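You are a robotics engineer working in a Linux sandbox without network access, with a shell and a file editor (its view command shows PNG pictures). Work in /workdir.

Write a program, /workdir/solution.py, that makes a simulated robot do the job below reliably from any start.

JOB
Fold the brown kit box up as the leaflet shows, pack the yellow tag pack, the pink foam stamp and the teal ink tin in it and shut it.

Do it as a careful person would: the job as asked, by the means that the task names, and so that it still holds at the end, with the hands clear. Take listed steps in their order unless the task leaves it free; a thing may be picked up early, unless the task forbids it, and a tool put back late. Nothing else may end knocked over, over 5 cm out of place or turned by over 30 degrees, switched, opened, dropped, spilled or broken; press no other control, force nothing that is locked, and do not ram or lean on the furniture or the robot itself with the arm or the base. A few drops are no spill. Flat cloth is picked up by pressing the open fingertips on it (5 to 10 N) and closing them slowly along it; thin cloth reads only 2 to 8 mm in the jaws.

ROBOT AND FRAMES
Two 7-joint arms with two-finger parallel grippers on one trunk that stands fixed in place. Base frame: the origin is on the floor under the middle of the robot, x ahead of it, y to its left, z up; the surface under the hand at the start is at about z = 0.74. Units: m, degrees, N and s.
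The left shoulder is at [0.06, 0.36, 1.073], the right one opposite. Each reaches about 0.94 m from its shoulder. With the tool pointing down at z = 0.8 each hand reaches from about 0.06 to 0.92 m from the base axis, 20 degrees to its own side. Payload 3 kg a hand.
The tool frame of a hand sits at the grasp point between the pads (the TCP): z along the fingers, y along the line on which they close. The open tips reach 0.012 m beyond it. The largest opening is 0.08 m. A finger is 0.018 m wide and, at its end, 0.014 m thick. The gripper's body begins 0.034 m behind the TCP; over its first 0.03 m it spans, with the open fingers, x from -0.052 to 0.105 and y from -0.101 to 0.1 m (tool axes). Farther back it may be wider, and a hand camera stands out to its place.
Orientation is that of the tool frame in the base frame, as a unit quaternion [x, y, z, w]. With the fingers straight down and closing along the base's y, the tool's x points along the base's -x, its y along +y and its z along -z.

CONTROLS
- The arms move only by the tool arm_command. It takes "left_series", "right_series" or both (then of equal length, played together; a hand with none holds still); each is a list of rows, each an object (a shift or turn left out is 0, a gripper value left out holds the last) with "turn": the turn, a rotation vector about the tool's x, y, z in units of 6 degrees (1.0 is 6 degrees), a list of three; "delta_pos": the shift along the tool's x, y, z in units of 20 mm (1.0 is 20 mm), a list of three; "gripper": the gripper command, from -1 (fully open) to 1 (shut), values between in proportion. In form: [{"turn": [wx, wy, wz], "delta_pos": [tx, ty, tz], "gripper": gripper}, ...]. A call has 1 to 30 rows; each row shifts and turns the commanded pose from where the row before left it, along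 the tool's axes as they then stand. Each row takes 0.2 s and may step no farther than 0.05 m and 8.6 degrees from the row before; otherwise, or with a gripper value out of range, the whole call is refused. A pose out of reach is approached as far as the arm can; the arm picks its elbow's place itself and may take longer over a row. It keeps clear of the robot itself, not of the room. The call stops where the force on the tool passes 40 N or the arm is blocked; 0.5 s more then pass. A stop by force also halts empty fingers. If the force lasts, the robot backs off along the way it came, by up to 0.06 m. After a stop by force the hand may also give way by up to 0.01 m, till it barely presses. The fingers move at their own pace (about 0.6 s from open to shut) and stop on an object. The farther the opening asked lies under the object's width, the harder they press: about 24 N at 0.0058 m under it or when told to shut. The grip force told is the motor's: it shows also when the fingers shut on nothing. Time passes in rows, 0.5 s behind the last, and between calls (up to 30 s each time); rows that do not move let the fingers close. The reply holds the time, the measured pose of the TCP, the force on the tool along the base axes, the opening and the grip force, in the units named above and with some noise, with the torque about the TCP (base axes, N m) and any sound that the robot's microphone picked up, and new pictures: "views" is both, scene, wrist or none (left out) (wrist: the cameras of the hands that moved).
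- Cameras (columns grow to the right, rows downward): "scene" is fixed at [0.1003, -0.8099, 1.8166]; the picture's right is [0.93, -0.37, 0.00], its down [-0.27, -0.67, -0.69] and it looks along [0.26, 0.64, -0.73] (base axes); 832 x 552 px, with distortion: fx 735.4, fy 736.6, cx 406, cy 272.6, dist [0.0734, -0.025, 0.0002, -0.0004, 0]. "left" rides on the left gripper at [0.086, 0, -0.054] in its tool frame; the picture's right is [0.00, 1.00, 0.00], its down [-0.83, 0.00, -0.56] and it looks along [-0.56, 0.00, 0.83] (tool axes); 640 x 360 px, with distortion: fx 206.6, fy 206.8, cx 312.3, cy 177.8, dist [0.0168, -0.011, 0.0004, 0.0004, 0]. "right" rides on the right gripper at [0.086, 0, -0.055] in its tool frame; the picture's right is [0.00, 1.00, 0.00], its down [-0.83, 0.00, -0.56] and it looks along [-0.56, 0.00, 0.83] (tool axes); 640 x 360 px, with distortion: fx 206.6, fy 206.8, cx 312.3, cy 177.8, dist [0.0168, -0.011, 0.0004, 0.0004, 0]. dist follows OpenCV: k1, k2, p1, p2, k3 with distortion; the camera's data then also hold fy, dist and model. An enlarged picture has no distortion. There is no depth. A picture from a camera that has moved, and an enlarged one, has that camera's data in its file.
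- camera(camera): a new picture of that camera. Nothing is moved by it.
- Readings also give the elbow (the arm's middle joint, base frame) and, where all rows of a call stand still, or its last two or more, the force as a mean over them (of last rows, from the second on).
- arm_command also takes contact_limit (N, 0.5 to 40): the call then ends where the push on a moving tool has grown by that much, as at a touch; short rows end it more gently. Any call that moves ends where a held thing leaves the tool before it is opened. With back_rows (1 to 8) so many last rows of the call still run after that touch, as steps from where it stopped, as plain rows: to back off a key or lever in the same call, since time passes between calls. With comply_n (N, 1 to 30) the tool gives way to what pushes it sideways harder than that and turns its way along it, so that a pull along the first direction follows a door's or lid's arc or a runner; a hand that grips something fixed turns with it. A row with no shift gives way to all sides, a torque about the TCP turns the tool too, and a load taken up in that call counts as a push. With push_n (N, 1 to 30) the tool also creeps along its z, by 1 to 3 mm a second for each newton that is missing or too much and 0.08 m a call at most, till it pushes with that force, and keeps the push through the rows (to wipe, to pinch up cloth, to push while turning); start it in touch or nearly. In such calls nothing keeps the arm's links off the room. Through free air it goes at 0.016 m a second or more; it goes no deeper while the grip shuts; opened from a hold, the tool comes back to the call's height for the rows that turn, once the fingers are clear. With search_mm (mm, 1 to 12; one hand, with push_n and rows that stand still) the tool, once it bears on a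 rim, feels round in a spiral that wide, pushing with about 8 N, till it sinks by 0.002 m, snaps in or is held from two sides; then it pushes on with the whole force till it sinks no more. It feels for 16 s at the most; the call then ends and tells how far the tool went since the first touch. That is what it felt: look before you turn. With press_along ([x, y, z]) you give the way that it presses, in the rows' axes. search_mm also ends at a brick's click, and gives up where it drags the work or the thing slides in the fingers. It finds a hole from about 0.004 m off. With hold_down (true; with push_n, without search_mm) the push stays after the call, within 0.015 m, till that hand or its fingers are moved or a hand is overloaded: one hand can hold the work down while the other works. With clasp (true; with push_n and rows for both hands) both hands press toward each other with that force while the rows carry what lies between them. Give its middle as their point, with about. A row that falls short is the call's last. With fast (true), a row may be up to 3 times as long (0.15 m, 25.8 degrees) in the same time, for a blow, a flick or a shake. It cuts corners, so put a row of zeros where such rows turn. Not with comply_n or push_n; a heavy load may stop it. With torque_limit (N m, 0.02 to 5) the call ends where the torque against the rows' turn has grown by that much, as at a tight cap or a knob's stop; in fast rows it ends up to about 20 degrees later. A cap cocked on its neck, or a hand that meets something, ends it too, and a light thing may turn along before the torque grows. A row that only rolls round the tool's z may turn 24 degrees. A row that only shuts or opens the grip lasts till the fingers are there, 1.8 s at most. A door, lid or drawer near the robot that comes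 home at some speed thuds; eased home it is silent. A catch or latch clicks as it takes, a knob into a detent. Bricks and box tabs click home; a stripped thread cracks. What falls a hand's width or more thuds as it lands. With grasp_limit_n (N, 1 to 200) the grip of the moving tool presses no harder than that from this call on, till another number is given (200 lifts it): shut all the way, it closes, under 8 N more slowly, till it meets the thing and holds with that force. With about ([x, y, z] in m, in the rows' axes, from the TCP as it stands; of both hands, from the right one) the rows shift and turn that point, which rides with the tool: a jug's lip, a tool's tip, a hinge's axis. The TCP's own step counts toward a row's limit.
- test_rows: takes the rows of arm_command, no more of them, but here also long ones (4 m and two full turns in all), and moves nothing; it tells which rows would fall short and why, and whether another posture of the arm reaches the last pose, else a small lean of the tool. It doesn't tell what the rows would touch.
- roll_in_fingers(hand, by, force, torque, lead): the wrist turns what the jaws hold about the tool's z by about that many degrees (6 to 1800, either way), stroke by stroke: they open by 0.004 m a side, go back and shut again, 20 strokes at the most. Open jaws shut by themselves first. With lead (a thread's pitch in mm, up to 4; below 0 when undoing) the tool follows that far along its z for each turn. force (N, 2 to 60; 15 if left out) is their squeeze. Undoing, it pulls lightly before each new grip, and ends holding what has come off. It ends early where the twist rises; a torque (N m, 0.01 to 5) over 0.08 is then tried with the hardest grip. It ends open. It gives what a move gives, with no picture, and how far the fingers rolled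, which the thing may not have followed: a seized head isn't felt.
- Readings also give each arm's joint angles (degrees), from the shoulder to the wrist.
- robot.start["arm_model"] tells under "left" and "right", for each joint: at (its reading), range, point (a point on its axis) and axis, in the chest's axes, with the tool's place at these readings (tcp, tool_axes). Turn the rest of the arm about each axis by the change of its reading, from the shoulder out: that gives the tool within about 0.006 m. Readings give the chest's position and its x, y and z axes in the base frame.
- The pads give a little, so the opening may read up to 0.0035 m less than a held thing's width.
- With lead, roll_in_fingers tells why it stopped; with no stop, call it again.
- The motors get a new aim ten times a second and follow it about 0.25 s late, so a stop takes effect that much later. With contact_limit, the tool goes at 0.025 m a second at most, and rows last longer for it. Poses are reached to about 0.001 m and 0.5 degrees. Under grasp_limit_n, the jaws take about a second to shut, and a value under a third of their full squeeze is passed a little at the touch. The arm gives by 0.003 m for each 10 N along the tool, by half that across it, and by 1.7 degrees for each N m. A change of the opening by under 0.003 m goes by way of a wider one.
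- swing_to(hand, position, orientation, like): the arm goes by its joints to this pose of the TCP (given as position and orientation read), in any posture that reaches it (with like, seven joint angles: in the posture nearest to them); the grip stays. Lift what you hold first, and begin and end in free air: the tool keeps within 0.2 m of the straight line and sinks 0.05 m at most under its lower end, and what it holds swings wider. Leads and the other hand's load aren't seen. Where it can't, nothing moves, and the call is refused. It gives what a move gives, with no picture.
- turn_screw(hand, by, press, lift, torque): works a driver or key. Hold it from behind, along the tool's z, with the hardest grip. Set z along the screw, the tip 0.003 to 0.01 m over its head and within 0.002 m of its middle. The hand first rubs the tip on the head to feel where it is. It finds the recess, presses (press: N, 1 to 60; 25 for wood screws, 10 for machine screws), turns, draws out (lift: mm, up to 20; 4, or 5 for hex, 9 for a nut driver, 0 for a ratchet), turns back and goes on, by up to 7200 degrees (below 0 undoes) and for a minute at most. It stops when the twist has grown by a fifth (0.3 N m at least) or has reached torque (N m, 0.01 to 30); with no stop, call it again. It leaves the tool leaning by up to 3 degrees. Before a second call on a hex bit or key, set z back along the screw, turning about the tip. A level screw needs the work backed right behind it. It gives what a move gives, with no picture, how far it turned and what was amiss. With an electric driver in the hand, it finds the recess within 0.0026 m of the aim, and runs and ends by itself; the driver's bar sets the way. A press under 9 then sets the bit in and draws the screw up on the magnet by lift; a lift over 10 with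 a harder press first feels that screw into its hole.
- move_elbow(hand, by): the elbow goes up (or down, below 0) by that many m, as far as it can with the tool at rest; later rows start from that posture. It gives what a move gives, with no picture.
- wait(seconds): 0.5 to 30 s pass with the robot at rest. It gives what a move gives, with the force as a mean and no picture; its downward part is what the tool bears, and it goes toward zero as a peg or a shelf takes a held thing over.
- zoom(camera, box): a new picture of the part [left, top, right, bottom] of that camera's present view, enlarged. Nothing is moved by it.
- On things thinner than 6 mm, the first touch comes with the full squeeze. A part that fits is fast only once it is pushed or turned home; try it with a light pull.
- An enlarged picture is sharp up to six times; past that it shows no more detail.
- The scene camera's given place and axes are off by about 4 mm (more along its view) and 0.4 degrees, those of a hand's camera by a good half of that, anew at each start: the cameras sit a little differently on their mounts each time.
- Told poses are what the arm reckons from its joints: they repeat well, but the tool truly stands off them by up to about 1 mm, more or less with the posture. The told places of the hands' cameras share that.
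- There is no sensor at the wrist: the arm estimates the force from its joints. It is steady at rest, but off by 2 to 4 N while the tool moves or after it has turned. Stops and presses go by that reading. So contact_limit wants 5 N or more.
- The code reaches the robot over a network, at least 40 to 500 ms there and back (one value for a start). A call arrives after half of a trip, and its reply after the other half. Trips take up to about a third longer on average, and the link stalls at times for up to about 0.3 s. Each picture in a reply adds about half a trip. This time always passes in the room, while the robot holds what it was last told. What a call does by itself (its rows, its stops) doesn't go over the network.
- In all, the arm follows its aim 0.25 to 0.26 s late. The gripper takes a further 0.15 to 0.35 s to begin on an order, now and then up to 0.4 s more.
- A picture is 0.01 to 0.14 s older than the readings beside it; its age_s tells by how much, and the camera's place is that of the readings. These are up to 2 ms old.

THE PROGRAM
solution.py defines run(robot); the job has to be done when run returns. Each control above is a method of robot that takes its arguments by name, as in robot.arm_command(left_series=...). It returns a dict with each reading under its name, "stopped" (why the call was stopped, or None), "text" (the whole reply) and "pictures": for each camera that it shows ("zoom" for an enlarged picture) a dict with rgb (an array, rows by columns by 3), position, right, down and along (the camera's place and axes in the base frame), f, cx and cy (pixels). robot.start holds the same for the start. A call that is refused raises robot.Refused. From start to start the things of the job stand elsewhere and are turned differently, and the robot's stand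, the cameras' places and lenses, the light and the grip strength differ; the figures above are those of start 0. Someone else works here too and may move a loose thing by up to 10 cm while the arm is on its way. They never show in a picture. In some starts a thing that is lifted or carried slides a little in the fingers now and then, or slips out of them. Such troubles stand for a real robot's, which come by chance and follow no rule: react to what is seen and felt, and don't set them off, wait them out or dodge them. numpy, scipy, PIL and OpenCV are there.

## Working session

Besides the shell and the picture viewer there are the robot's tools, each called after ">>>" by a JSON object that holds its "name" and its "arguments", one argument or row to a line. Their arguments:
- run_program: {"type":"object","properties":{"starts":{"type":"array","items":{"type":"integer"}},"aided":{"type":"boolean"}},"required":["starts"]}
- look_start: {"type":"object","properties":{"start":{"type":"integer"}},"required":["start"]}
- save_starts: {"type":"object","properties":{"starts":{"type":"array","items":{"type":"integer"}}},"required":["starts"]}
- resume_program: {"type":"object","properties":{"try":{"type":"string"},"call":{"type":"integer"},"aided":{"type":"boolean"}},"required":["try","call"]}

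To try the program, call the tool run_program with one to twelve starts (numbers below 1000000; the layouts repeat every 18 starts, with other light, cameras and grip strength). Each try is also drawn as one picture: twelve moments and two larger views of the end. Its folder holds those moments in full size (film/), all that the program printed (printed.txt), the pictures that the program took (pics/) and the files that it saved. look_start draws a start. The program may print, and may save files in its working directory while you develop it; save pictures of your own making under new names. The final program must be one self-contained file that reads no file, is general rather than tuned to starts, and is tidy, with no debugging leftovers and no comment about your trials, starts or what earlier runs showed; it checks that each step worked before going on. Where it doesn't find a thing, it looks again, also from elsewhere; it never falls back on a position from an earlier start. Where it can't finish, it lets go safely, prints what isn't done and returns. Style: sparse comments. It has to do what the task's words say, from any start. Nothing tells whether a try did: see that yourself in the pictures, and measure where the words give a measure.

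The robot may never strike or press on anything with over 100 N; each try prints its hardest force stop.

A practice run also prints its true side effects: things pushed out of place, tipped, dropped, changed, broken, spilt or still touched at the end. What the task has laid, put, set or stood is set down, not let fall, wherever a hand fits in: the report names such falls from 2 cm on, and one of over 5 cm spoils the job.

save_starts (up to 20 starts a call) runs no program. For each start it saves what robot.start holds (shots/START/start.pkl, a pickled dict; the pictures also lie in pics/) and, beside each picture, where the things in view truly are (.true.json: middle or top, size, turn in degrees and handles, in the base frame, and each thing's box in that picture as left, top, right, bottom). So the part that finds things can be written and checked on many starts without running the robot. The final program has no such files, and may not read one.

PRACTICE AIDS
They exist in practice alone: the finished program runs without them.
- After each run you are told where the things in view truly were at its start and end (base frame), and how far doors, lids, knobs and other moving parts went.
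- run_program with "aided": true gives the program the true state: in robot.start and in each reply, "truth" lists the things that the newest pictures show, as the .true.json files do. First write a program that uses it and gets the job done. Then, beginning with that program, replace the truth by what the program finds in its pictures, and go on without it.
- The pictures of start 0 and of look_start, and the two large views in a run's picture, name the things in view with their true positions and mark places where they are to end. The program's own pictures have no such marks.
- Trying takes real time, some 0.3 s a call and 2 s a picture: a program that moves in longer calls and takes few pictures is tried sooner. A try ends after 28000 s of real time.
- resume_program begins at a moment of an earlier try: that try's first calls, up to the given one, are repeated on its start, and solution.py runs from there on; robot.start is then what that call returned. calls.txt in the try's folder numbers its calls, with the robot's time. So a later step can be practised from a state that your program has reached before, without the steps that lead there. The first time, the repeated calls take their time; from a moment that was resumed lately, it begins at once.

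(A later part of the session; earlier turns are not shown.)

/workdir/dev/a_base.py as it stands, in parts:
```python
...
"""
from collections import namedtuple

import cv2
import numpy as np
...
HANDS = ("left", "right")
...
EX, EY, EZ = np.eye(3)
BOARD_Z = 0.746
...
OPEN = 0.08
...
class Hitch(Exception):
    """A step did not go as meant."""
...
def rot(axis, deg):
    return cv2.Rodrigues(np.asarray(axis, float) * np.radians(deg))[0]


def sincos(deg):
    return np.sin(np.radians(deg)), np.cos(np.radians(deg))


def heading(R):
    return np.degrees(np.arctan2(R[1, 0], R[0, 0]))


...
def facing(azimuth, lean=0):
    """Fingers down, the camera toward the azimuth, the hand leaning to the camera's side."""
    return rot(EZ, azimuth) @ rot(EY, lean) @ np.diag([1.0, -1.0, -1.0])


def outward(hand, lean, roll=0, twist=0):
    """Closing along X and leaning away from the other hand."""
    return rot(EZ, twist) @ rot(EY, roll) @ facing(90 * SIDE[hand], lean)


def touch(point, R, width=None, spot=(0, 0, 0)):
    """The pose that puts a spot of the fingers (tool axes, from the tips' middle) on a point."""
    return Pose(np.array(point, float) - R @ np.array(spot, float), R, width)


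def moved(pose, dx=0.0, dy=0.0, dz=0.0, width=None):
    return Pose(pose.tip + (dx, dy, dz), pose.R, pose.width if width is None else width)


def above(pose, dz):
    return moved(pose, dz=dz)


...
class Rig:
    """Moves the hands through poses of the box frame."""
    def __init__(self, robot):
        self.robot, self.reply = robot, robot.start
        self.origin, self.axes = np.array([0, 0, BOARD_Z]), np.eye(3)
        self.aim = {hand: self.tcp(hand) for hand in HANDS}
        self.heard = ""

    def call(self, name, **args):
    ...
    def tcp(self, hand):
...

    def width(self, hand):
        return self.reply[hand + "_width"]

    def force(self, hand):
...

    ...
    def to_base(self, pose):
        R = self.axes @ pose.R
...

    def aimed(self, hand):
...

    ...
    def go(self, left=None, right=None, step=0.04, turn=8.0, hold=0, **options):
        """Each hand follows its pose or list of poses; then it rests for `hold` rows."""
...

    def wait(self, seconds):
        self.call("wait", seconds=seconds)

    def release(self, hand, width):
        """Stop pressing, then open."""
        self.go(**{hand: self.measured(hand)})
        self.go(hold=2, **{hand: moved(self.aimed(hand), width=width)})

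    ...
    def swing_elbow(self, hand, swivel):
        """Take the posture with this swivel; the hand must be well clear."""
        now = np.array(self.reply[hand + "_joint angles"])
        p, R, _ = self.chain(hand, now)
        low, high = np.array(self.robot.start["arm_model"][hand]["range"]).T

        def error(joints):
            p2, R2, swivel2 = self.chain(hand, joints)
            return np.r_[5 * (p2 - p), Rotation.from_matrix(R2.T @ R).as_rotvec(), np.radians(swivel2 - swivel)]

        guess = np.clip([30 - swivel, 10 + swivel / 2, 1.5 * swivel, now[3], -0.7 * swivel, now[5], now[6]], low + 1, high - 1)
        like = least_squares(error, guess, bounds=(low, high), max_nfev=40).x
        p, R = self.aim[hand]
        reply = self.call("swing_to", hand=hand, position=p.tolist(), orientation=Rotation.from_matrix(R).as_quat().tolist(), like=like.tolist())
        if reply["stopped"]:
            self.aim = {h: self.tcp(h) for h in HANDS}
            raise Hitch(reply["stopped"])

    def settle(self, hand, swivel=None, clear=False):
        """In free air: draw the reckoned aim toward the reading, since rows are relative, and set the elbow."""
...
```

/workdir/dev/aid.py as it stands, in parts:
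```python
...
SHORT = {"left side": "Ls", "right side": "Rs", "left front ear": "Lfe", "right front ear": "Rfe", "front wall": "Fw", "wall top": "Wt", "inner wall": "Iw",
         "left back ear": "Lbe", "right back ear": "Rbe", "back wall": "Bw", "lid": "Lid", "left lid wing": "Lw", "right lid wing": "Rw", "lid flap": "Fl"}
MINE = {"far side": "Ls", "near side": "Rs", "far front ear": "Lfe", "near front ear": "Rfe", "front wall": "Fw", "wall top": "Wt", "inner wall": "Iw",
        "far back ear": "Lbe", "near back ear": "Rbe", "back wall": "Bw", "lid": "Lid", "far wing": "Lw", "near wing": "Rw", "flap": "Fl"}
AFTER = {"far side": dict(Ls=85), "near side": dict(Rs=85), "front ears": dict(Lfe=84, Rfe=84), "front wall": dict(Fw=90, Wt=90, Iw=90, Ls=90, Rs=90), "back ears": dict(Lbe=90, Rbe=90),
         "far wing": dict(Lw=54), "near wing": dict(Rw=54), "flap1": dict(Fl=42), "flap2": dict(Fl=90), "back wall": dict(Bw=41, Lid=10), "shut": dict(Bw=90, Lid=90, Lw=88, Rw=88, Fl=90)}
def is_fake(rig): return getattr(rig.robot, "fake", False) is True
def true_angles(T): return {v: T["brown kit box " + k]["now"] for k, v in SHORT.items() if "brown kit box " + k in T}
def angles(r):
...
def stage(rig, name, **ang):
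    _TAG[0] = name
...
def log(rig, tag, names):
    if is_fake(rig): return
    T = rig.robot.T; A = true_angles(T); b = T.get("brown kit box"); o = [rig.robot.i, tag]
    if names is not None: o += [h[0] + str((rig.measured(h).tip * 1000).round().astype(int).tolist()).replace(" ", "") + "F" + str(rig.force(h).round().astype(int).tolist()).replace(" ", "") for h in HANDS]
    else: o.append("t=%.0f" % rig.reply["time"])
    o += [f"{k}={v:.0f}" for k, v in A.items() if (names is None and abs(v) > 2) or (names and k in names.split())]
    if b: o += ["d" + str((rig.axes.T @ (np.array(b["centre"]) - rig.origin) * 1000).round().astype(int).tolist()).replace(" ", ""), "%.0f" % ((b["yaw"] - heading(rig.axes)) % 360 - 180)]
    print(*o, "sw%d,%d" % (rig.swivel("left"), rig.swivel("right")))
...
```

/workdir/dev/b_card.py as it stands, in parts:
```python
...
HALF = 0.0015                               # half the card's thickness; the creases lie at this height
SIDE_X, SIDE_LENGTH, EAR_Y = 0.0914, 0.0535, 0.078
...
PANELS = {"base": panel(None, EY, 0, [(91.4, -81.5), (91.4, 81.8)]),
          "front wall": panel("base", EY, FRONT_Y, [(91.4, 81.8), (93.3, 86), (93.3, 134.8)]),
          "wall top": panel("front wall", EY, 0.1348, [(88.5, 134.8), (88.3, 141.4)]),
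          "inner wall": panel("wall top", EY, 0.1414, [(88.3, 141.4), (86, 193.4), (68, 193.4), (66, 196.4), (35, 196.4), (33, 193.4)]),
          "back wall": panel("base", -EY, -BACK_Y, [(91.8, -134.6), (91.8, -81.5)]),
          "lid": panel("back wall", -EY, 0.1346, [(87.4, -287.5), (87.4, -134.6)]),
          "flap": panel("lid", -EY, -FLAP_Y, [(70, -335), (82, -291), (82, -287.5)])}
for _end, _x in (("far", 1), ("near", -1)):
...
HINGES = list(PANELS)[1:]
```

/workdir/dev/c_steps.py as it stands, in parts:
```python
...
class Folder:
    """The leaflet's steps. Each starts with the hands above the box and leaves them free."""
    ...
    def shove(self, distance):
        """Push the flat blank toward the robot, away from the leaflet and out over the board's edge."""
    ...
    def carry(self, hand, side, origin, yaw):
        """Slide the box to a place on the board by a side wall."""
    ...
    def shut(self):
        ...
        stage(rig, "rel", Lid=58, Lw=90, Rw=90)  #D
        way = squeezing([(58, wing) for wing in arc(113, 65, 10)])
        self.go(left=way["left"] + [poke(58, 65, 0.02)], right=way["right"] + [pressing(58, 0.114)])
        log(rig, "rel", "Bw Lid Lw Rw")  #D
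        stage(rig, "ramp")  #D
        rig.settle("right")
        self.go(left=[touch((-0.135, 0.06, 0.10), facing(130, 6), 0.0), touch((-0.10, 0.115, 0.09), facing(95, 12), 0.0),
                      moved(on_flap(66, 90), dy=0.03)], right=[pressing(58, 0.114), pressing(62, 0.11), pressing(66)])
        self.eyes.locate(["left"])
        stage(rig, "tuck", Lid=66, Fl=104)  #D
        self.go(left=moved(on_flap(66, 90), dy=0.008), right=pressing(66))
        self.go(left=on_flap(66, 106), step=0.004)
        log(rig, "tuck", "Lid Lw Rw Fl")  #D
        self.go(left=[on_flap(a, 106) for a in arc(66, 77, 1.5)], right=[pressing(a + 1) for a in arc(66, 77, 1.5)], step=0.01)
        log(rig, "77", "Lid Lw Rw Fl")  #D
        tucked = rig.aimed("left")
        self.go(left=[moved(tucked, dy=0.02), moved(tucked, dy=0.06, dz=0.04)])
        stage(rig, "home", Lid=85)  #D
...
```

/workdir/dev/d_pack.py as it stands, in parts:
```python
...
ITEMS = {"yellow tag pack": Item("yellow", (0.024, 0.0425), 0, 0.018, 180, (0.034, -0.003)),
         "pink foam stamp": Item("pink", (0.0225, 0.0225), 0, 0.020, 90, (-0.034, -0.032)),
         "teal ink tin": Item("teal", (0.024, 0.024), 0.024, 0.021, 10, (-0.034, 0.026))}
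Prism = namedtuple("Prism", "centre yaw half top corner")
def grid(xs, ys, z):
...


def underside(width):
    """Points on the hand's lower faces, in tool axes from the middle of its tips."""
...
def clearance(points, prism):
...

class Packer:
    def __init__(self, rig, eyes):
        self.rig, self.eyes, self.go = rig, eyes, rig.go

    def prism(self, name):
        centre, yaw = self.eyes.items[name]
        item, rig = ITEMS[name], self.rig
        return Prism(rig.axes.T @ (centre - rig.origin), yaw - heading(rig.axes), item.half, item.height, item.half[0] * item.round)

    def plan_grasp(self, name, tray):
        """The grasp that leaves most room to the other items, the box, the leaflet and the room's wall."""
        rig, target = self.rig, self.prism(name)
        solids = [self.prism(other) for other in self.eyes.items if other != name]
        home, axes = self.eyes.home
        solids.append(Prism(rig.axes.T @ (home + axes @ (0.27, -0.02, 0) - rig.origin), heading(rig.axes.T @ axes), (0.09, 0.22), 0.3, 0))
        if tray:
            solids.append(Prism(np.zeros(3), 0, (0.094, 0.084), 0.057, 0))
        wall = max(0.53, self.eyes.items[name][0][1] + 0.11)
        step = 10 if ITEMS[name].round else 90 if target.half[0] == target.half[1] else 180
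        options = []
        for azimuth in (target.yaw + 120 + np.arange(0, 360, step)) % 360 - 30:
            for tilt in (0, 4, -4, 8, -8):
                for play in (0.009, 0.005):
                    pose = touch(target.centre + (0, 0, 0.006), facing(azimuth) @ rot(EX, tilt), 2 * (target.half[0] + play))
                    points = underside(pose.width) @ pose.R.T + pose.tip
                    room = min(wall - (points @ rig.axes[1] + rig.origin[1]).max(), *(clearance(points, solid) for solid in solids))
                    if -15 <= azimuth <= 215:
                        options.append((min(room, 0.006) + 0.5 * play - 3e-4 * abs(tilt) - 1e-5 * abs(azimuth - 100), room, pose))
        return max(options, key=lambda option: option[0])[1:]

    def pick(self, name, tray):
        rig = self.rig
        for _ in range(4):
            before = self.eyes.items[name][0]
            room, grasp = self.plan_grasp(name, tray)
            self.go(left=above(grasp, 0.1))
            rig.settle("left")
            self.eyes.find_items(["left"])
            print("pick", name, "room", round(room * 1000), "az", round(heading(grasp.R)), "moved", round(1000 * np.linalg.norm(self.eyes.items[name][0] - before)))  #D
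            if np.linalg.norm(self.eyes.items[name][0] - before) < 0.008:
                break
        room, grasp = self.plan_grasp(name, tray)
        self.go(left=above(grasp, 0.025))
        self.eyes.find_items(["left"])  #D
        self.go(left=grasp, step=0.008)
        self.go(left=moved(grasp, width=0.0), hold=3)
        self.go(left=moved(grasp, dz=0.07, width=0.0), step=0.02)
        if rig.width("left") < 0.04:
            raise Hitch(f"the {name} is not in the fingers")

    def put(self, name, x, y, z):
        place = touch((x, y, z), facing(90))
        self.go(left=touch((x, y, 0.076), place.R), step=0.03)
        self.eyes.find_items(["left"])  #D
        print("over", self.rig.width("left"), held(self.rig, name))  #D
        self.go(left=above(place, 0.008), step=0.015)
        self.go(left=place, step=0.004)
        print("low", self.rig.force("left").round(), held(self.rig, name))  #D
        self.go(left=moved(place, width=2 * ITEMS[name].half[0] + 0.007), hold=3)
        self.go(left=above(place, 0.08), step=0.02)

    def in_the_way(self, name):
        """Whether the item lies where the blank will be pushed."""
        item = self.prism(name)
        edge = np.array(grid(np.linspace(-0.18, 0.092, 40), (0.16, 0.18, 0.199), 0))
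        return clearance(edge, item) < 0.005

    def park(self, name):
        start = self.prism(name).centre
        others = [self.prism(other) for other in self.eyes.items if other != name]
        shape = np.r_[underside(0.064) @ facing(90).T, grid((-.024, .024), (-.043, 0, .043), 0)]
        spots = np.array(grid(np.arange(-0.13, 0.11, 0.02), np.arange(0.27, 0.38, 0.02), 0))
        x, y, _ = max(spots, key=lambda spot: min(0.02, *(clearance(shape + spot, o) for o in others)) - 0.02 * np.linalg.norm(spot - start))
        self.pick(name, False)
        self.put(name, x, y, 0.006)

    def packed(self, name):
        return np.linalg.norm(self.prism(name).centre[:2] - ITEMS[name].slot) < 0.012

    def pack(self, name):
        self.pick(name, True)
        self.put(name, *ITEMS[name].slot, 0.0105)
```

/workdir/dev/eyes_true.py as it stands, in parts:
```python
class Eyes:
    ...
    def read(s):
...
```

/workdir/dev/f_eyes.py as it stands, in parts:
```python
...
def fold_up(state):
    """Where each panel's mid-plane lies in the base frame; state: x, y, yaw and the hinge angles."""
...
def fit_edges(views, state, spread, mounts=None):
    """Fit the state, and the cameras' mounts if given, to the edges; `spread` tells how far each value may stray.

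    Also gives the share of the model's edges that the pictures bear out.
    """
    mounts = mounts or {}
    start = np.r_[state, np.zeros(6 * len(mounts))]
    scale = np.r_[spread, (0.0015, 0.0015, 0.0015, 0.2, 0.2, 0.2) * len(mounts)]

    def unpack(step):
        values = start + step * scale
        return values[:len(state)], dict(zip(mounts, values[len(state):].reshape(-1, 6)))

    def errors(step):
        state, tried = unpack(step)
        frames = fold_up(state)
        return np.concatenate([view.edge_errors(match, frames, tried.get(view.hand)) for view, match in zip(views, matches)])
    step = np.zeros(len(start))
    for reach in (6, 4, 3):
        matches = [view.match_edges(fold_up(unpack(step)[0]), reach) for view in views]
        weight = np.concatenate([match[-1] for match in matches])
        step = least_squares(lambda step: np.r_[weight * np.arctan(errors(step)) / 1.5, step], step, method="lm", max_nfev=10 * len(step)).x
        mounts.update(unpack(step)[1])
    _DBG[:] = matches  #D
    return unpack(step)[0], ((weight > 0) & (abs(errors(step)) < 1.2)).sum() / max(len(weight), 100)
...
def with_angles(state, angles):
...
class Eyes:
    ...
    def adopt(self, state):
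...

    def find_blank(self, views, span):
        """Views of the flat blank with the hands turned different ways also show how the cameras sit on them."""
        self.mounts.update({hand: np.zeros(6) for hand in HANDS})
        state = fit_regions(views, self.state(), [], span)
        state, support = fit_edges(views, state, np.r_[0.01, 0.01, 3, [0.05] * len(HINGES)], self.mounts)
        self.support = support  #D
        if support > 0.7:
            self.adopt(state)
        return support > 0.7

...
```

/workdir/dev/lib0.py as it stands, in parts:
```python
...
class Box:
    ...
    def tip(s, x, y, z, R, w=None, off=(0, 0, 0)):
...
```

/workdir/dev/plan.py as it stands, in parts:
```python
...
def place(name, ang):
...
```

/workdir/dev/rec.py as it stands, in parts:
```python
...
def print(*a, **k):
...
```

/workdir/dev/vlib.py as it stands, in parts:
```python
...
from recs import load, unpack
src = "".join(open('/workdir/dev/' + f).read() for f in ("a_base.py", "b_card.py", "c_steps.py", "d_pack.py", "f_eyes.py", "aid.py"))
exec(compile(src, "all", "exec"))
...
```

```bash
cd /workdir/dev
cp d_pack.py old/d_pack_aided.py; cp e_job.py old/e_job_aided.py; cp c_steps.py old/c_steps_aided.py
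python3 - <<'E'
s=open('b_card.py').read()
s=s.replace("(86, 193.4), (68, 193.4), (66, 196.4), (35, 196.4), (33, 193.4)","(86.3, 193.2), (68, 193.2), (66, 196.2), (35, 196.2), (33, 193.2)").replace("(70, -335), (82, -291)","(70.4, -334.4), (82.4, -291)")
s+='''LATCHED = {"far side": 90, "near side": 90, "far front ear": 90, "near front ear": 90, "front wall": 90, "wall top": 83, "inner wall": 96}
SHUT = {"back wall": 90, "lid": 91, "far wing": 88, "near wing": 88, "flap": 90}
'''
open('b_card.py','w').write(s)
s=open('f_eyes.py').read()
s=s.replace("(0.0015, 0.0015, 0.0015, 0.2, 0.2, 0.2)","(0.0018, 0.0018, 0.003, 0.2, 0.2, 0.15)")
open('f_eyes.py','w').write(s)
s=open('d_pack.py').read()
s=s[:s.index("class Packer:")]+'''class Packer:
    """The left hand moves the items."""

    def __init__(self, rig, eyes):
        self.rig, self.eyes, self.go = rig, eyes, rig.go
        self.set_down = set()

    def prism(self, name):
        centre, yaw = self.eyes.items[name]
        item, rig = ITEMS[name], self.rig
        return Prism(rig.axes.T @ (centre - rig.origin), yaw - heading(rig.axes), item.half, item.height, item.corner)

    def inside(self, name):
        return self.eyes.angle["front wall"] > 70 and (abs(self.prism(name).centre[:2]) < (SIDE_X, EAR_Y)).all()

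    def solids(self, name):
        """What the hand has to keep clear of: the other items, the leaflet, the box's walls and its lid."""
        rig, (edge, axes) = self.rig, self.eyes.board
        solids = [self.prism(other) for other in self.eyes.items if other != name]
        leaflet = edge + axes @ (self.eyes.leaflet + 0.105, -0.02, 0)
        solids.append(Prism(rig.axes.T @ (leaflet - rig.origin), heading(rig.axes.T @ axes), (0.09, 0.22), 0.3, 0))
        if self.eyes.angle["front wall"] > 70:
            solids += [Prism(side * SIDE_X * EX, 0, (0.002, 0.084), 0.056, 0) for side in (1, -1)]
            solids += [Prism(side * EAR_Y * EY, 0, (0.094, 0.005), 0.056, 0) for side in (1, -1)]
            solids.append(Prism(-0.21 * EY, 0, (0.13, 0.09), 0.2, 0))
        return solids

    def plan_grasp(self, name):
        """The grasp that leaves most room, also to the wall beside the table."""
        rig, target, solids, turn = self.rig, self.prism(name), self.solids(name), ITEMS[name].symmetry
        wall = max(0.53, self.eyes.items[name][0][1] + 0.11)
        options = []
        for azimuth in (target.yaw + 120 + np.arange(0, 360, turn)) % 360 - 30:
            for tilt, play, height in product((0, 4, -4, 8, -8), (0.009, 0.005), (0.006, 0.012)):
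                pose = touch(target.centre + height * EZ, facing(azimuth) @ rot(EX, tilt), 2 * (target.half[0] + play))
                points = underside(pose.width) @ pose.R.T + pose.tip
                room = min(wall - (points @ rig.axes[1] + rig.origin[1]).max(), *(clearance(points, solid) for solid in solids))
                if -15 <= azimuth <= 215:
                    options.append((min(room, 0.006) + 0.5 * play - 0.4 * height - 3e-4 * abs(tilt) - 1e-5 * abs(azimuth - 100), room, pose))
        print("plan", name, "room %.0f az %.0f" % ((best := max(options, key=lambda option: option[0]))[1] * 1000, heading(best[2].R)), best[2].tip.round(3))  #D
        return max(options, key=lambda option: option[0])[2]

    def look_again(self, name):
        """How far the item lies from where it was thought to."""
        before = self.prism(name)
        if name not in self.eyes.find_items(self.eyes.look("left")):
            raise Hitch(f"the {name} is no longer there")
        now, turn = self.prism(name), ITEMS[name].symmetry
        print("again", item_error(self.eyes, name), ((now.centre - before.centre) * 1000).round())  #D
        return now.centre - before.centre, abs((now.yaw - before.yaw + turn / 2) % turn - turn / 2)

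    def holding(self):
        return 0.04 < self.rig.width("left") < 0.053 and self.rig.reply["left_finger_force"] > 5

    def pick(self, name):
        """Look from above and once more just before the grasp, since the item may be moved meanwhile."""
        for _ in range(5):
            self.go(left=above(self.plan_grasp(name), 0.1))
            self.rig.settle("left")
            shift, turn = self.look_again(name)
            if np.linalg.norm(shift) > 0.015 or turn > 15:
                continue
            grasp = self.plan_grasp(name)
            self.go(left=[above(grasp, 0.1), above(grasp, 0.056 if self.inside(name) else 0.025)], hold=2)
            shift, turn = self.look_again(name)
            if np.linalg.norm(shift) < 0.007 and turn < 10:
                break
            self.go(left=above(grasp, 0.1))
        else:
            raise Hitch(f"the {name} does not lie still")
        self.set_down.discard(name)
        self.go(left=grasp, step=0.005, contact_limit=12)
        self.go(left=moved(grasp, width=0.0), hold=3)
        if not self.holding():
            raise Hitch(f"the {name} is not in the fingers")
        return grasp

    def put(self, name, place):
        self.go(left=above(place, 0.08 - place.tip[2]), step=0.03)
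        if not self.holding():
            raise Hitch(f"the {name} has slipped")
        self.go(left=above(place, 0.008), step=0.005, contact_limit=10)
        self.go(left=place, step=0.004)
        print("low", self.rig.force("left").round())  #D
        self.go(left=moved(place, width=2 * ITEMS[name].half[0] + 0.007), hold=3)
        self.go(left=above(place, 0.08), step=0.02)

    def move(self, name, x, y, floor):
        """Set the item down here; if that fails while it is still held, put it back."""
        grasp = self.pick(name)._replace(width=None)
        height = grasp.tip[2] - 2 * HALF * self.inside(name)
        try:
            self.go(left=above(grasp, 0.08 - grasp.tip[2]), step=0.02)
            self.put(name, touch((x, y, floor + height + 0.001), facing(90)))
        except Hitch:
            if self.holding():
                self.go(left=above(self.rig.aimed("left"), 0.08 - self.rig.aimed("left").tip[2]), step=0.02)
                self.put(name, grasp)
            raise
        self.set_down.add(name)

    def in_the_way(self, name):
        """Whether the item lies where the blank will be pushed."""
        edge = np.array(grid(np.linspace(-0.18, 0.092, 40), (0.16, 0.18, 0.199), 0))
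        return clearance(edge, self.prism(name)) < 0.005

    def park(self, name):
        start = self.prism(name).centre
        others = [self.prism(other) for other in self.eyes.items if other != name]
        shape = np.r_[underside(0.064) @ facing(90).T, grid((-.024, .024), (-.043, 0, .043), 0)]
        spots = np.array(grid(np.arange(-0.13, 0.11, 0.02), np.arange(0.27, 0.38, 0.02), 0))
        x, y, _ = max(spots, key=lambda spot: min(0.02, *(clearance(shape + spot, o) for o in others)) - 0.02 * np.linalg.norm(spot - start))
        self.move(name, x, y, 0)

    def packed(self, name):
        return name in self.set_down and np.linalg.norm(self.prism(name).centre[:2] - ITEMS[name].slot) < 0.012

    def pack(self, name):
        self.move(name, *ITEMS[name].slot, 2 * HALF)
'''
open('d_pack.py','w').write(s)
s=open('a_base.py').read()
s=s.replace("from collections import namedtuple\n","from collections import namedtuple\nfrom itertools import product\n")
s=s.replace("self.origin, self.axes = np.array([0, 0, BOARD_Z]), np.eye(3)","self.origin, self.axes = np.array([0.6, 0, BOARD_Z]), np.eye(3)     # the middle of the work space, till the box is found")
s=s.replace('''        p, R = self.aim[hand]
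        reply = self.call("swing_to", hand=hand, position=p.tolist(), orientation=Rotation.from_matrix(R).as_quat().tolist(), like=like.tolist())
        if reply["stopped"]:
            self.aim = {h: self.tcp(h) for h in HANDS}
            raise Hitch(reply["stopped"])
''','''        self.swing(hand, self.aimed(hand), like=like.tolist())
''')
s=s.replace('''    def wait(self, seconds):''','''    def swing(self, hand, pose, **options):
        """Go to the pose by the joints, through free air."""
        p, R = self.to_base(pose)
        reply = self.call("swing_to", hand=hand, position=p.tolist(), orientation=Rotation.from_matrix(R).as_quat().tolist(), **options)
        if reply["stopped"]:
            self.aim = {h: self.tcp(h) for h in HANDS}
            raise Hitch(reply["stopped"])
        self.aim[hand] = p, R

    def wait(self, seconds):''')
s=s.replace("self.go(hold=2, **{hand: moved(self.aimed(hand), width=width)})","self.go(hold=2, grasp_limit_n=200, **{hand: moved(self.aimed(hand), width=width)})")
open('a_base.py','w').write(s)
s=open('c_steps.py').read()
s=s.replace('''        self.eyes.locate(["left"])
''','''        self.eyes.follow(self.eyes.look("left"), {**SHUT, "lid": 66})
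        log(rig, "followed " + pose_error(self.eyes), "Bw Lid Lw Rw Fl")  #D
''')
open('c_steps.py','w').write(s)
s=open('f_eyes.py').read()
s=s.replace('''    def find_blank(''','''    def follow(self, views, angles):
        """Correct the box's place from a close view in which the hinges are held at these angles."""
        spread = [0.05 if hinge in self.fixed else 3 for hinge in HINGES]
        state, support = fit_edges(views, with_angles(self.state(), angles), np.r_[0.002, 0.002, 0.5, spread])
        self.support = support  #D
        if support > 0.5:
            self.adopt(state)

    def find_blank(''')
open('f_eyes.py','w').write(s)
s=open('aid.py').read()
s+='''def tstate(T):
    A = true_angles(T); b = T['brown kit box']; st = np.array([*b['centre'][:2], (b['yaw'] % 360) - 180] + [A.get(MINE[h], 0) for h in HINGES], float)
    name = {v: k for k, v in SHORT.items()}; ref = {}
    for i, h in enumerate(HINGES):
        t = T.get('brown kit box ' + name[MINE[h]]); p = PANELS[h]
        if t is not None and 'ear' not in h and 'wing' not in h: ref[i + 1] = (p.outward * p.crease, np.array(t['pivot']))
    def err(x):
        F = fold_up(np.r_[x, st[3:]]); return np.concatenate([(F[k][0] @ a + F[k][1] - b_)[:2] for k, (a, b_) in ref.items()] + [x[:2] - st[:2], [(x[2] - st[2]) * .001]])
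    st[:3] = least_squares(err, st[:3], loss="soft_l1", f_scale=.001).x
    return st
def pose_error(eyes):
    rig = eyes.rig
    if is_fake(rig): return ""
    s = eyes.state(); o = "sup%.2f" % eyes.support
    if "brown kit box" not in rig.robot.T: return o + " at%.3f,%.3f,%.1f " % tuple(s[:3]) + " ".join(f"{MINE[h]}={a:.0f}" for h, a in eyes.angle.items() if abs(a) > 4 and h not in eyes.fixed)
    t = tstate(rig.robot.T); d = s - t
    return o + " err%.1f,%.1f,%.1f " % (*(d[:2] @ rig.axes[:2, :2] * 1000), d[2]) + " ".join(f"{MINE[h]}:{t[3+k]:.0f}~{s[3+k]:.0f}" for k, h in enumerate(HINGES) if abs(d[3 + k]) > 5)
def item_error(eyes, name):
    if is_fake(eyes.rig): return ""
    t = eyes.rig.robot.T.get(name); (p, yaw), k = eyes.items[name], ITEMS[name].symmetry
    return "sc%.2f " % eyes.scores[name] + ("err%.0f,%.0f,%.0f" % (*((p[:2] - t["centre"][:2]) * 1000), (yaw - t["yaw"] + k / 2) % k - k / 2) if t else "at%.3f,%.3f" % tuple(p[:2]))
'''
s=s.replace('''    if names is not None: o += [h[0]''','''    if names is not None: o += [h[0]''').replace("if (names is None and abs(v) > 2) or (names and k in names.split())]","if (names is None and abs(v) > 2 and k not in ('Ls Rs Lfe Rfe Fw Wt Iw'.split() if A.get('Fw', 0) > 85 else [])) or (names and k in names.split())]")
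open('aid.py','w').write(s)
E
cat > e_job.py <<'E'


# ---------------------------------------------------------------- the job

class Job:
    def __init__(self, robot):
        self.rig = Rig(robot)
        self.eyes = Eyes(self.rig)
        self.fold, self.packer = Folder(self.rig, self.eyes), Packer(self.rig, self.eyes)

    def stand_back(self, **views):
        """Lift the hands clear, take them to their viewing poses and set the elbows."""
        rig = self.rig
        lifted = {hand: above(rig.aimed(hand), max(0, 0.085 - rig.aimed(hand).tip[2])) for hand in views}
        try:
            rig.go(**lifted)
            rig.go(hold=1, **views)
        except Hitch as hitch:
            print(f"on the way to a view: {hitch}")
            for hand, view in views.items():
                rig.go(**{hand: moved(rig.aimed(hand), dz=0.02, width=OPEN)})
                rig.swing(hand, view)
        for hand in views:
            rig.settle(hand, clear=True)

    def box_views(self, rise=0.0):
        x = np.clip(0.53 - self.rig.origin[0], -0.01, 0.07)
        lid_up = self.eyes.angle["back wall"] > 15 or self.lid_moved
        self.stand_back(left=touch((x, 0.11 + rise / 2, 0.16 + rise), outward("left", 3), OPEN),
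                        right=touch((x, -0.2 - 0.1 * lid_up - rise / 2, 0.16 + 0.04 * lid_up + rise), outward("right", 3), OPEN))
        return self.eyes.look(*HANDS)

    def survey(self, *outcomes):
        """Find the box and its hinge angles, if need be from higher up."""
        for rise in (0, 0.1):
            views = self.box_views(rise)
            if self.eyes.locate(views, outcomes):
                return views
        raise Hitch("the box is not to be seen")

    def seek(self, *names):
        """Look for these items from one place after another."""
        rig, missing = self.rig, set(names)
        for x, y, z, R in ((-0.07, 0.31, 0.24, facing(180, -6)), (0, 0.08, 0.2, outward("left", 3)), (0.03, 0.33, 0.2, facing(90, -10)),
                           (-0.14, 0.15, 0.22, facing(135, -15))):
            if missing:
                self.stand_back(left=touch((x, y if y < 0.2 else y - rig.origin[1], z), R, OPEN))
                missing -= self.eyes.find_items(self.eyes.look("left"))
        if missing:
            raise Hitch("not to be seen: " + ", ".join(missing))

    def check_item(self, name):
        views = self.survey({hinge: self.eyes.angle[hinge] for hinge in ("back wall", "lid")} if self.lid_moved else {})
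        if name not in self.eyes.find_items(views[:1]):
            self.seek(name)
        print("item", name, item_error(self.eyes, name), (self.packer.prism(name).centre * 1000).round())  #D

    def begin(self):
        eyes = self.eyes
        views = eyes.look(*HANDS, pictures=self.rig.robot.start["pictures"])
        if not eyes.find_blank(views, 0.2):
            views = self.box_views(0.15)
            if not eyes.find_blank(views, 0.25):
                raise Hitch("the blank is not to be seen")
        closer = self.box_views()
        if not (eyes.find_blank(views + closer, 0) or eyes.find_blank(closer, 0.15)):
            raise Hitch("the blank is not to be seen")
        log(self.rig, "== begin " + pose_error(eyes), None)  #D
        eyes.find_board(views + closer)
        print("board", ((eyes.board[0] - self.rig.origin) @ self.rig.axes * 1000).round(), round(heading(eyes.board[1]) - heading(self.rig.axes), 1), round(eyes.leaflet, 3), [(m * (1000, 1000, 1000, 1, 1, 1)).round(1) for m in eyes.mounts.values()])  #D
        self.seek(*set(ITEMS) - eyes.find_items(views + closer))

    def step(self, name, act, done, look, tries=3):
        """Act and look until it is done."""
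        for _ in range(tries):
            if done():
                return
            stage(self.rig, name)  #D
            try:
                act()
            except Hitch as hitch:
                print(f"{name}: {hitch}")
                self.loosen()
            stage(self.rig, name + ">", **AFTER.get(name, {}))  #D
            look()
            log(self.rig, "== " + name + " " + pose_error(self.eyes), None)  #D
        if not done():
            raise Hitch(f"{name} did not work")

    def loosen(self):
        """Let go of whatever the fingers press on, without dragging it."""
        for hand in HANDS:
            if self.rig.reply[hand + "_finger_force"] > 2:
                self.rig.release(hand, min(OPEN, max(0.03, self.rig.width(hand) + 0.01)))

    def crease(self, name, act, least, *outcomes):
        """A folding step: done when these hinges rest beyond their least angles."""
        self.step(name, act, lambda: all(self.eyes.angle[hinge] > angle for hinge, angle in least.items()), lambda: self.survey(*outcomes))

    def move_box(self, hand, side, x, y, yaw, near=0.008):
        """Each group of steps has a place where the arms reach well and keep clear of each other."""
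        rig, origin = self.rig, np.array([x, y, BOARD_Z])
        self.step("carry", lambda: self.fold.carry(hand, side, origin, yaw),
                  lambda: np.linalg.norm(rig.origin - origin) < near and abs(heading(rig.axes) - yaw) < 4, self.survey)

    def line(self, inset, y):
        """Where the line this far in from the board's near edge has this y."""
        (x0, y0, _), (s, c) = self.eyes.board[0], sincos(heading(self.eyes.board[1]))
        return x0 + (inset - (y - y0) * s) / c

    def handy_x(self, y, to_leaflet):
        farthest = min(self.line(self.eyes.leaflet - to_leaflet, y + dy) for dy in (-0.2, 0.13))
        return max(min(0.56, farthest), *(self.line(0.1, y + dy) for dy in (-0.08, 0.08)))

    def run(self):
        rig, eyes, fold, packer = self.rig, self.eyes, self.fold, self.packer
        self.lid_moved = False

        def inset():
            return (rig.origin - eyes.board[0]) @ eyes.board[1][:, 0]
        self.begin()
        home_y, home_yaw = eyes.board[0][1] + 0.18 * eyes.board[1][1, 0], heading(eyes.board[1])
        for name in ITEMS:
            self.step("park", lambda: packer.park(name), lambda: not packer.in_the_way(name), lambda: self.check_item(name))
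        self.step("shove", lambda: fold.shove(inset() - 0.1), lambda: inset() < 0.108, self.survey)
        for end, act in (("far", fold.far_side), ("near", fold.near_side)):
            self.crease(f"{end} side", act, {f"{end} side": 70}, {f"{end} side": 85, f"{end} front ear": -12, f"{end} back ear": -12})
        y = min(home_y, -0.04)
        self.move_box("right", 1, self.handy_x(y, 0.212), y, max(home_yaw, 0))
        self.crease("front ears", fold.front_ears, {"far front ear": 70, "near front ear": 70}, {"far front ear": 86, "near front ear": 86})
        self.crease("front wall", fold.front_wall, {"front wall": 75, "wall top": 60}, LATCHED, {"front wall": 46, "wall top": 54, "inner wall": 58})
        eyes.fixed = LATCHED
        self.survey()
        self.crease("back ears", fold.back_ears, {"far back ear": 75, "near back ear": 75}, {"far back ear": 90, "near back ear": 90})
        y = min(home_y + 0.1, 0.06)
        self.move_box("left", 1, self.line(0.097, y - 0.2), y, min(home_yaw, 0))
        self.crease("far wing", fold.far_wing, {"far wing": 38}, {"far wing": 54})
        self.crease("near wing", fold.near_wing, {"near wing": 38}, {"near wing": 54})
        self.move_box("left", -1, self.handy_x(y, 0.182), y, 0, 0.025)
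        self.crease("flap1", fold.start_flap, {"flap": 22}, {"flap": 41})
        self.crease("flap2", fold.crease_flap, {"flap": 76}, {"flap": 90})
        y = max(home_y - 0.14, -0.075)
        self.move_box("left", -1, self.handy_x(y, 0.182), y, 3)
        self.lid_moved = True
        self.crease("back wall", fold.back_wall, {"back wall": 25}, {"back wall": 42, "lid": 11})
        for name in ITEMS:
            self.step("pack", lambda: packer.pack(name), lambda: packer.packed(name), lambda: self.check_item(name), 5)
        self.step("shut", fold.shut, lambda: eyes.angle["back wall"] + eyes.angle["lid"] > 173, lambda: self.survey(SHUT, {"back wall": 70, "lid": 40}), 1)


def run(robot):
    Job(robot).run()
E
cat > eyes_fake.py <<'E'

_Eyes = Eyes
class FakeEyes(_Eyes):
    support = 1
    def look(s, *hands, pictures=None): return [0] * len(hands)
    def find_blank(s, views, span):
        b = s.rig.robot.T["brown kit box"]; s.adopt(np.r_[b["centre"][:2], b["yaw"] % 360 - 180, np.zeros(14)]); return True
    def find_board(s, views): s.board, s.leaflet = (s.rig.origin - .18 * s.rig.axes[:, 0], s.rig.axes.copy()), .347
    def locate(s, views, outcomes=(), spans=0): s.angle = {k: getattr(s.rig.robot, "ang", {}).get(v, 0) for k, v in MINE.items()}; return True
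    def follow(s, *a): pass
    def find_items(s, views, names=ITEMS):
        rig = s.rig
        for k in ITEMS: s.items.setdefault(k, (np.array([*rig.robot.T[k]["centre"][:2], BOARD_Z]), rig.robot.T[k]["yaw"]))
        if getattr(rig.robot, "put", None) is not None:
            k = min(s.items, key=lambda k: np.linalg.norm(s.items[k][0][:2] - rig.robot.got[:2])); s.items[k] = (np.array([*rig.robot.put[:2], BOARD_Z]), heading(rig.axes)); rig.robot.put = None
        return set(ITEMS)
def Eyes(rig): return FakeEyes(rig) if is_fake(rig) else _Eyes(rig)
E
cat > mka.sh <<'E'
#!/bin/bash
/workdir/dev/mk.sh a_base.py b_card.py c_steps.py d_pack.py f_eyes.py e_job.py aid.py eyes_fake.py "$@"
E
sed -n 40,105p fake.py; cat all.py
```

```text
            r.update({h + '_position': s.P[h][0].tolist(), h + '_orientation': Rot.from_matrix(s.P[h][1]).as_quat().tolist(), h + '_force': [0, 0, 0], h + '_wrist_torque': [0, 0, 0],
                      h + '_width': s.w[h], h + '_finger_force': 0, h + '_joint angles': s.q[h].tolist(), h + '_elbow': (M @ e if h == 'left' else e).tolist()})
        return r
    def low(s, k, v, extra=''):
        d = s.stats.setdefault(s.tag, {})
        if k not in d or v < d[k][0]: d[k] = (v, extra)
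    def check(s, full):
        for h, q in s.q.items():
            m = np.minimum(q - LO, HI - q); s.low('J' + h[0], m.min(), f'q{m.argmin() + 1}'); s.low('sw' + h[0], -swivel(q)); s.low('si' + h[0], swivel(q)); s.low('q4' + h[0], q[3])
        if not (full and s.gaps): return
        A = {h: {k: (V - s.c) @ s.B for k, V in parts(h, s.q[h], s.w[h]).items()} for h in s.q}
        k, v = max(((k, V[:, 1].max()) for k, V in parts('left', s.q['left'], s.w['left']).items()), key=lambda e: e[1]); s.low('wall', (s.wall - v) * 1000, k)
        arms = lambda d: {k: v for k, v in d.items() if k[0] == 'l'}; hand = lambda d: {k: v for k, v in d.items() if k[0] != 'l'}
        g = min(nearest(arms(A['left']), A['right'])[0], nearest(hand(A['left']), arms(A['right']))[0]); s.low('arm', g[0], g[1] + '-' + g[2])
        g = nearest(hand(A['left']), hand(A['right']), .04)[0]; s.low('hand', g[0], g[1] + '-' + g[2])
        if getattr(s, 'ang', None):
            off = s.B.T @ (s.rig.origin - s.c); P = {k: v + off for k, v in plan.blank(s.ang).items() if v[:, 2].max() > .004}
            for h in A:
                g = nearest({k: v for k, v in A[h].items() if k[0] not in 'fg'}, P, .03)[0]; s.low('box' + h[0], g[0], g[1] + '-' + g[2])
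        for h in A:
            g = nearest(A[h], s.leaf, .04)[0]; s.low('leaf', g[0], h[0] + g[1])
            k, v = min(((k, V[:, 2].min()) for k, V in A[h].items() if k[0] not in 'fg'), key=lambda e: e[1]); s.low('z' + h[0], v * 1000, k)
    def arm_command(s, left_series=None, right_series=None, **kw):
        S = {h: v for h, v in (('left', left_series), ('right', right_series)) if v}
        n = len(next(iter(S.values()))); assert n <= 30
        for i in range(n):
            for h, rows in S.items():
                row = rows[i]; p, R = s.P[h]; d = np.array(row.get('delta_pos', [0, 0, 0])) * .02; t = np.array(row.get('turn', [0, 0, 0])) * 6
                k = 3 if kw.get('fast') else 1
                assert np.linalg.norm(d) <= .05 * k and (np.linalg.norm(t) <= 8.6 * k or (np.abs(t[:2]).max() < 1e-9 and abs(t[2]) <= 24))
                s.P[h] = (p + R @ d, R @ Rot.from_rotvec(np.radians(t)).as_matrix())
                if 'gripper' in row:
                    w = (1 - row['gripper']) * .04; item = h == 'left' and s.tag in ('pack', 'park')
                    if item and w < .01 and s.w[h] > .05: s.got = s.P[h][0]
                    if item and w > .05 and s.w[h] < .05: s.put = s.P[h][0]
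                    s.w[h] = max(w, .045 if item else .009 if h == 'left' and s.tag == 'front wall' else .0025)
                s.q[h], e = follow(h, s.q[h], *s.P[h]); s.low('err' + h[0], -e * 1000)
            s.t += .2; s.check(i % 4 == 1 or i == n - 1)
        s.t += .75
        return s.reply()
    def wait(s, seconds): s.t += seconds + .3; return s.reply()
    def move_elbow(s, hand, by, deg=0):
        s.q[hand] = set_swivel(s.q[hand], deg); s.t += 2; s.check(True); return s.reply()
    def swing_to(s, hand, position, orientation, like=None):
        s.P[hand] = (np.array(position), Rot.from_quat(orientation).as_matrix())
        s.q[hand], e = follow(hand, like, *s.P[hand]); s.low('err' + hand[0], -e * 1000); s.t += 3; s.check(True); return s.reply()
    def camera(s, camera): return s.reply()
def one(n):
    spec = importlib.util.spec_from_file_location('sol', '/workdir/solution.py'); m = importlib.util.module_from_spec(spec); spec.loader.exec_module(m)
    f = Fake(n)
    with contextlib.redirect_stdout(io.StringIO()): getattr(m, 'dry', m.run)(f)
    return f.stats, f.t, f.q
if __name__ == '__main__':
    from multiprocessing import Pool
    L = [int(a) for a in sys.argv[1:]] or [0, 2, 4, 7, 8, 11, 14, 16]
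    with Pool(2) as p: res = p.map(one, L)
    for tag in res[0][0]:
        o = f'{tag:11s}'
        for k in ('errl', 'errr', 'Jl', 'Jr', 'q4l', 'q4r', 'swl', 'sil', 'swr', 'sir', 'wall', 'arm', 'hand', 'leaf', 'boxl', 'boxr', 'zl', 'zr'):
            c = [(r[0][tag][k][0], n, r[0][tag][k][1]) for r, n in zip(res, L) if k in r[0].get(tag, {})]
            if not c: continue
            v, n, e = min(c)
            if k[:2] == 'sw' and v > -22 - 22 * (k[2] == 'r') or k == 'sir' and v > 22 or k[:3] == 'err' and v > -1 or k[0] == 'J' and v > 12 or k[:2] == 'q4' and v > 45 or k in ('hand', 'leaf') and v >= 30 or k[:3] == 'box' and v >= 15 or k == 'arm' and v >= 50 or k[0] == 'z' and v > 30 or k == 'sil' and v > -10 or k == 'wall' and v > 60: continue
            o += f' {k}={-v if k[:2] in ("sw", "er") else v:.0f}{e and ":" + e}@{n}'
        len(o) > 12 and print(o)
    print('time', round(res[0][1]), *([r[2] for r in res] if len(L) == 1 else []))
import sys, scan, fake
from multiprocessing import Pool
def job(n):
    st, t, q = fake.one(n); r = scan.margins(st)
    lf = min((d['leaf'][0], t + ':' + d['leaf'][1]) for t, d in st.items() if 'leaf' in d)
    return f"{n}: " + ', '.join(f"{m:.1f} {w}" for m, w in r[:5] if m < 1.0) + (f" leaf {lf}" if lf[0] < 12 else '')
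if __name__ == '__main__':
    with Pool(2) as p: print(*p.map(job, [int(a) for a in sys.argv[1:]] or range(18)), sep='\n')
```

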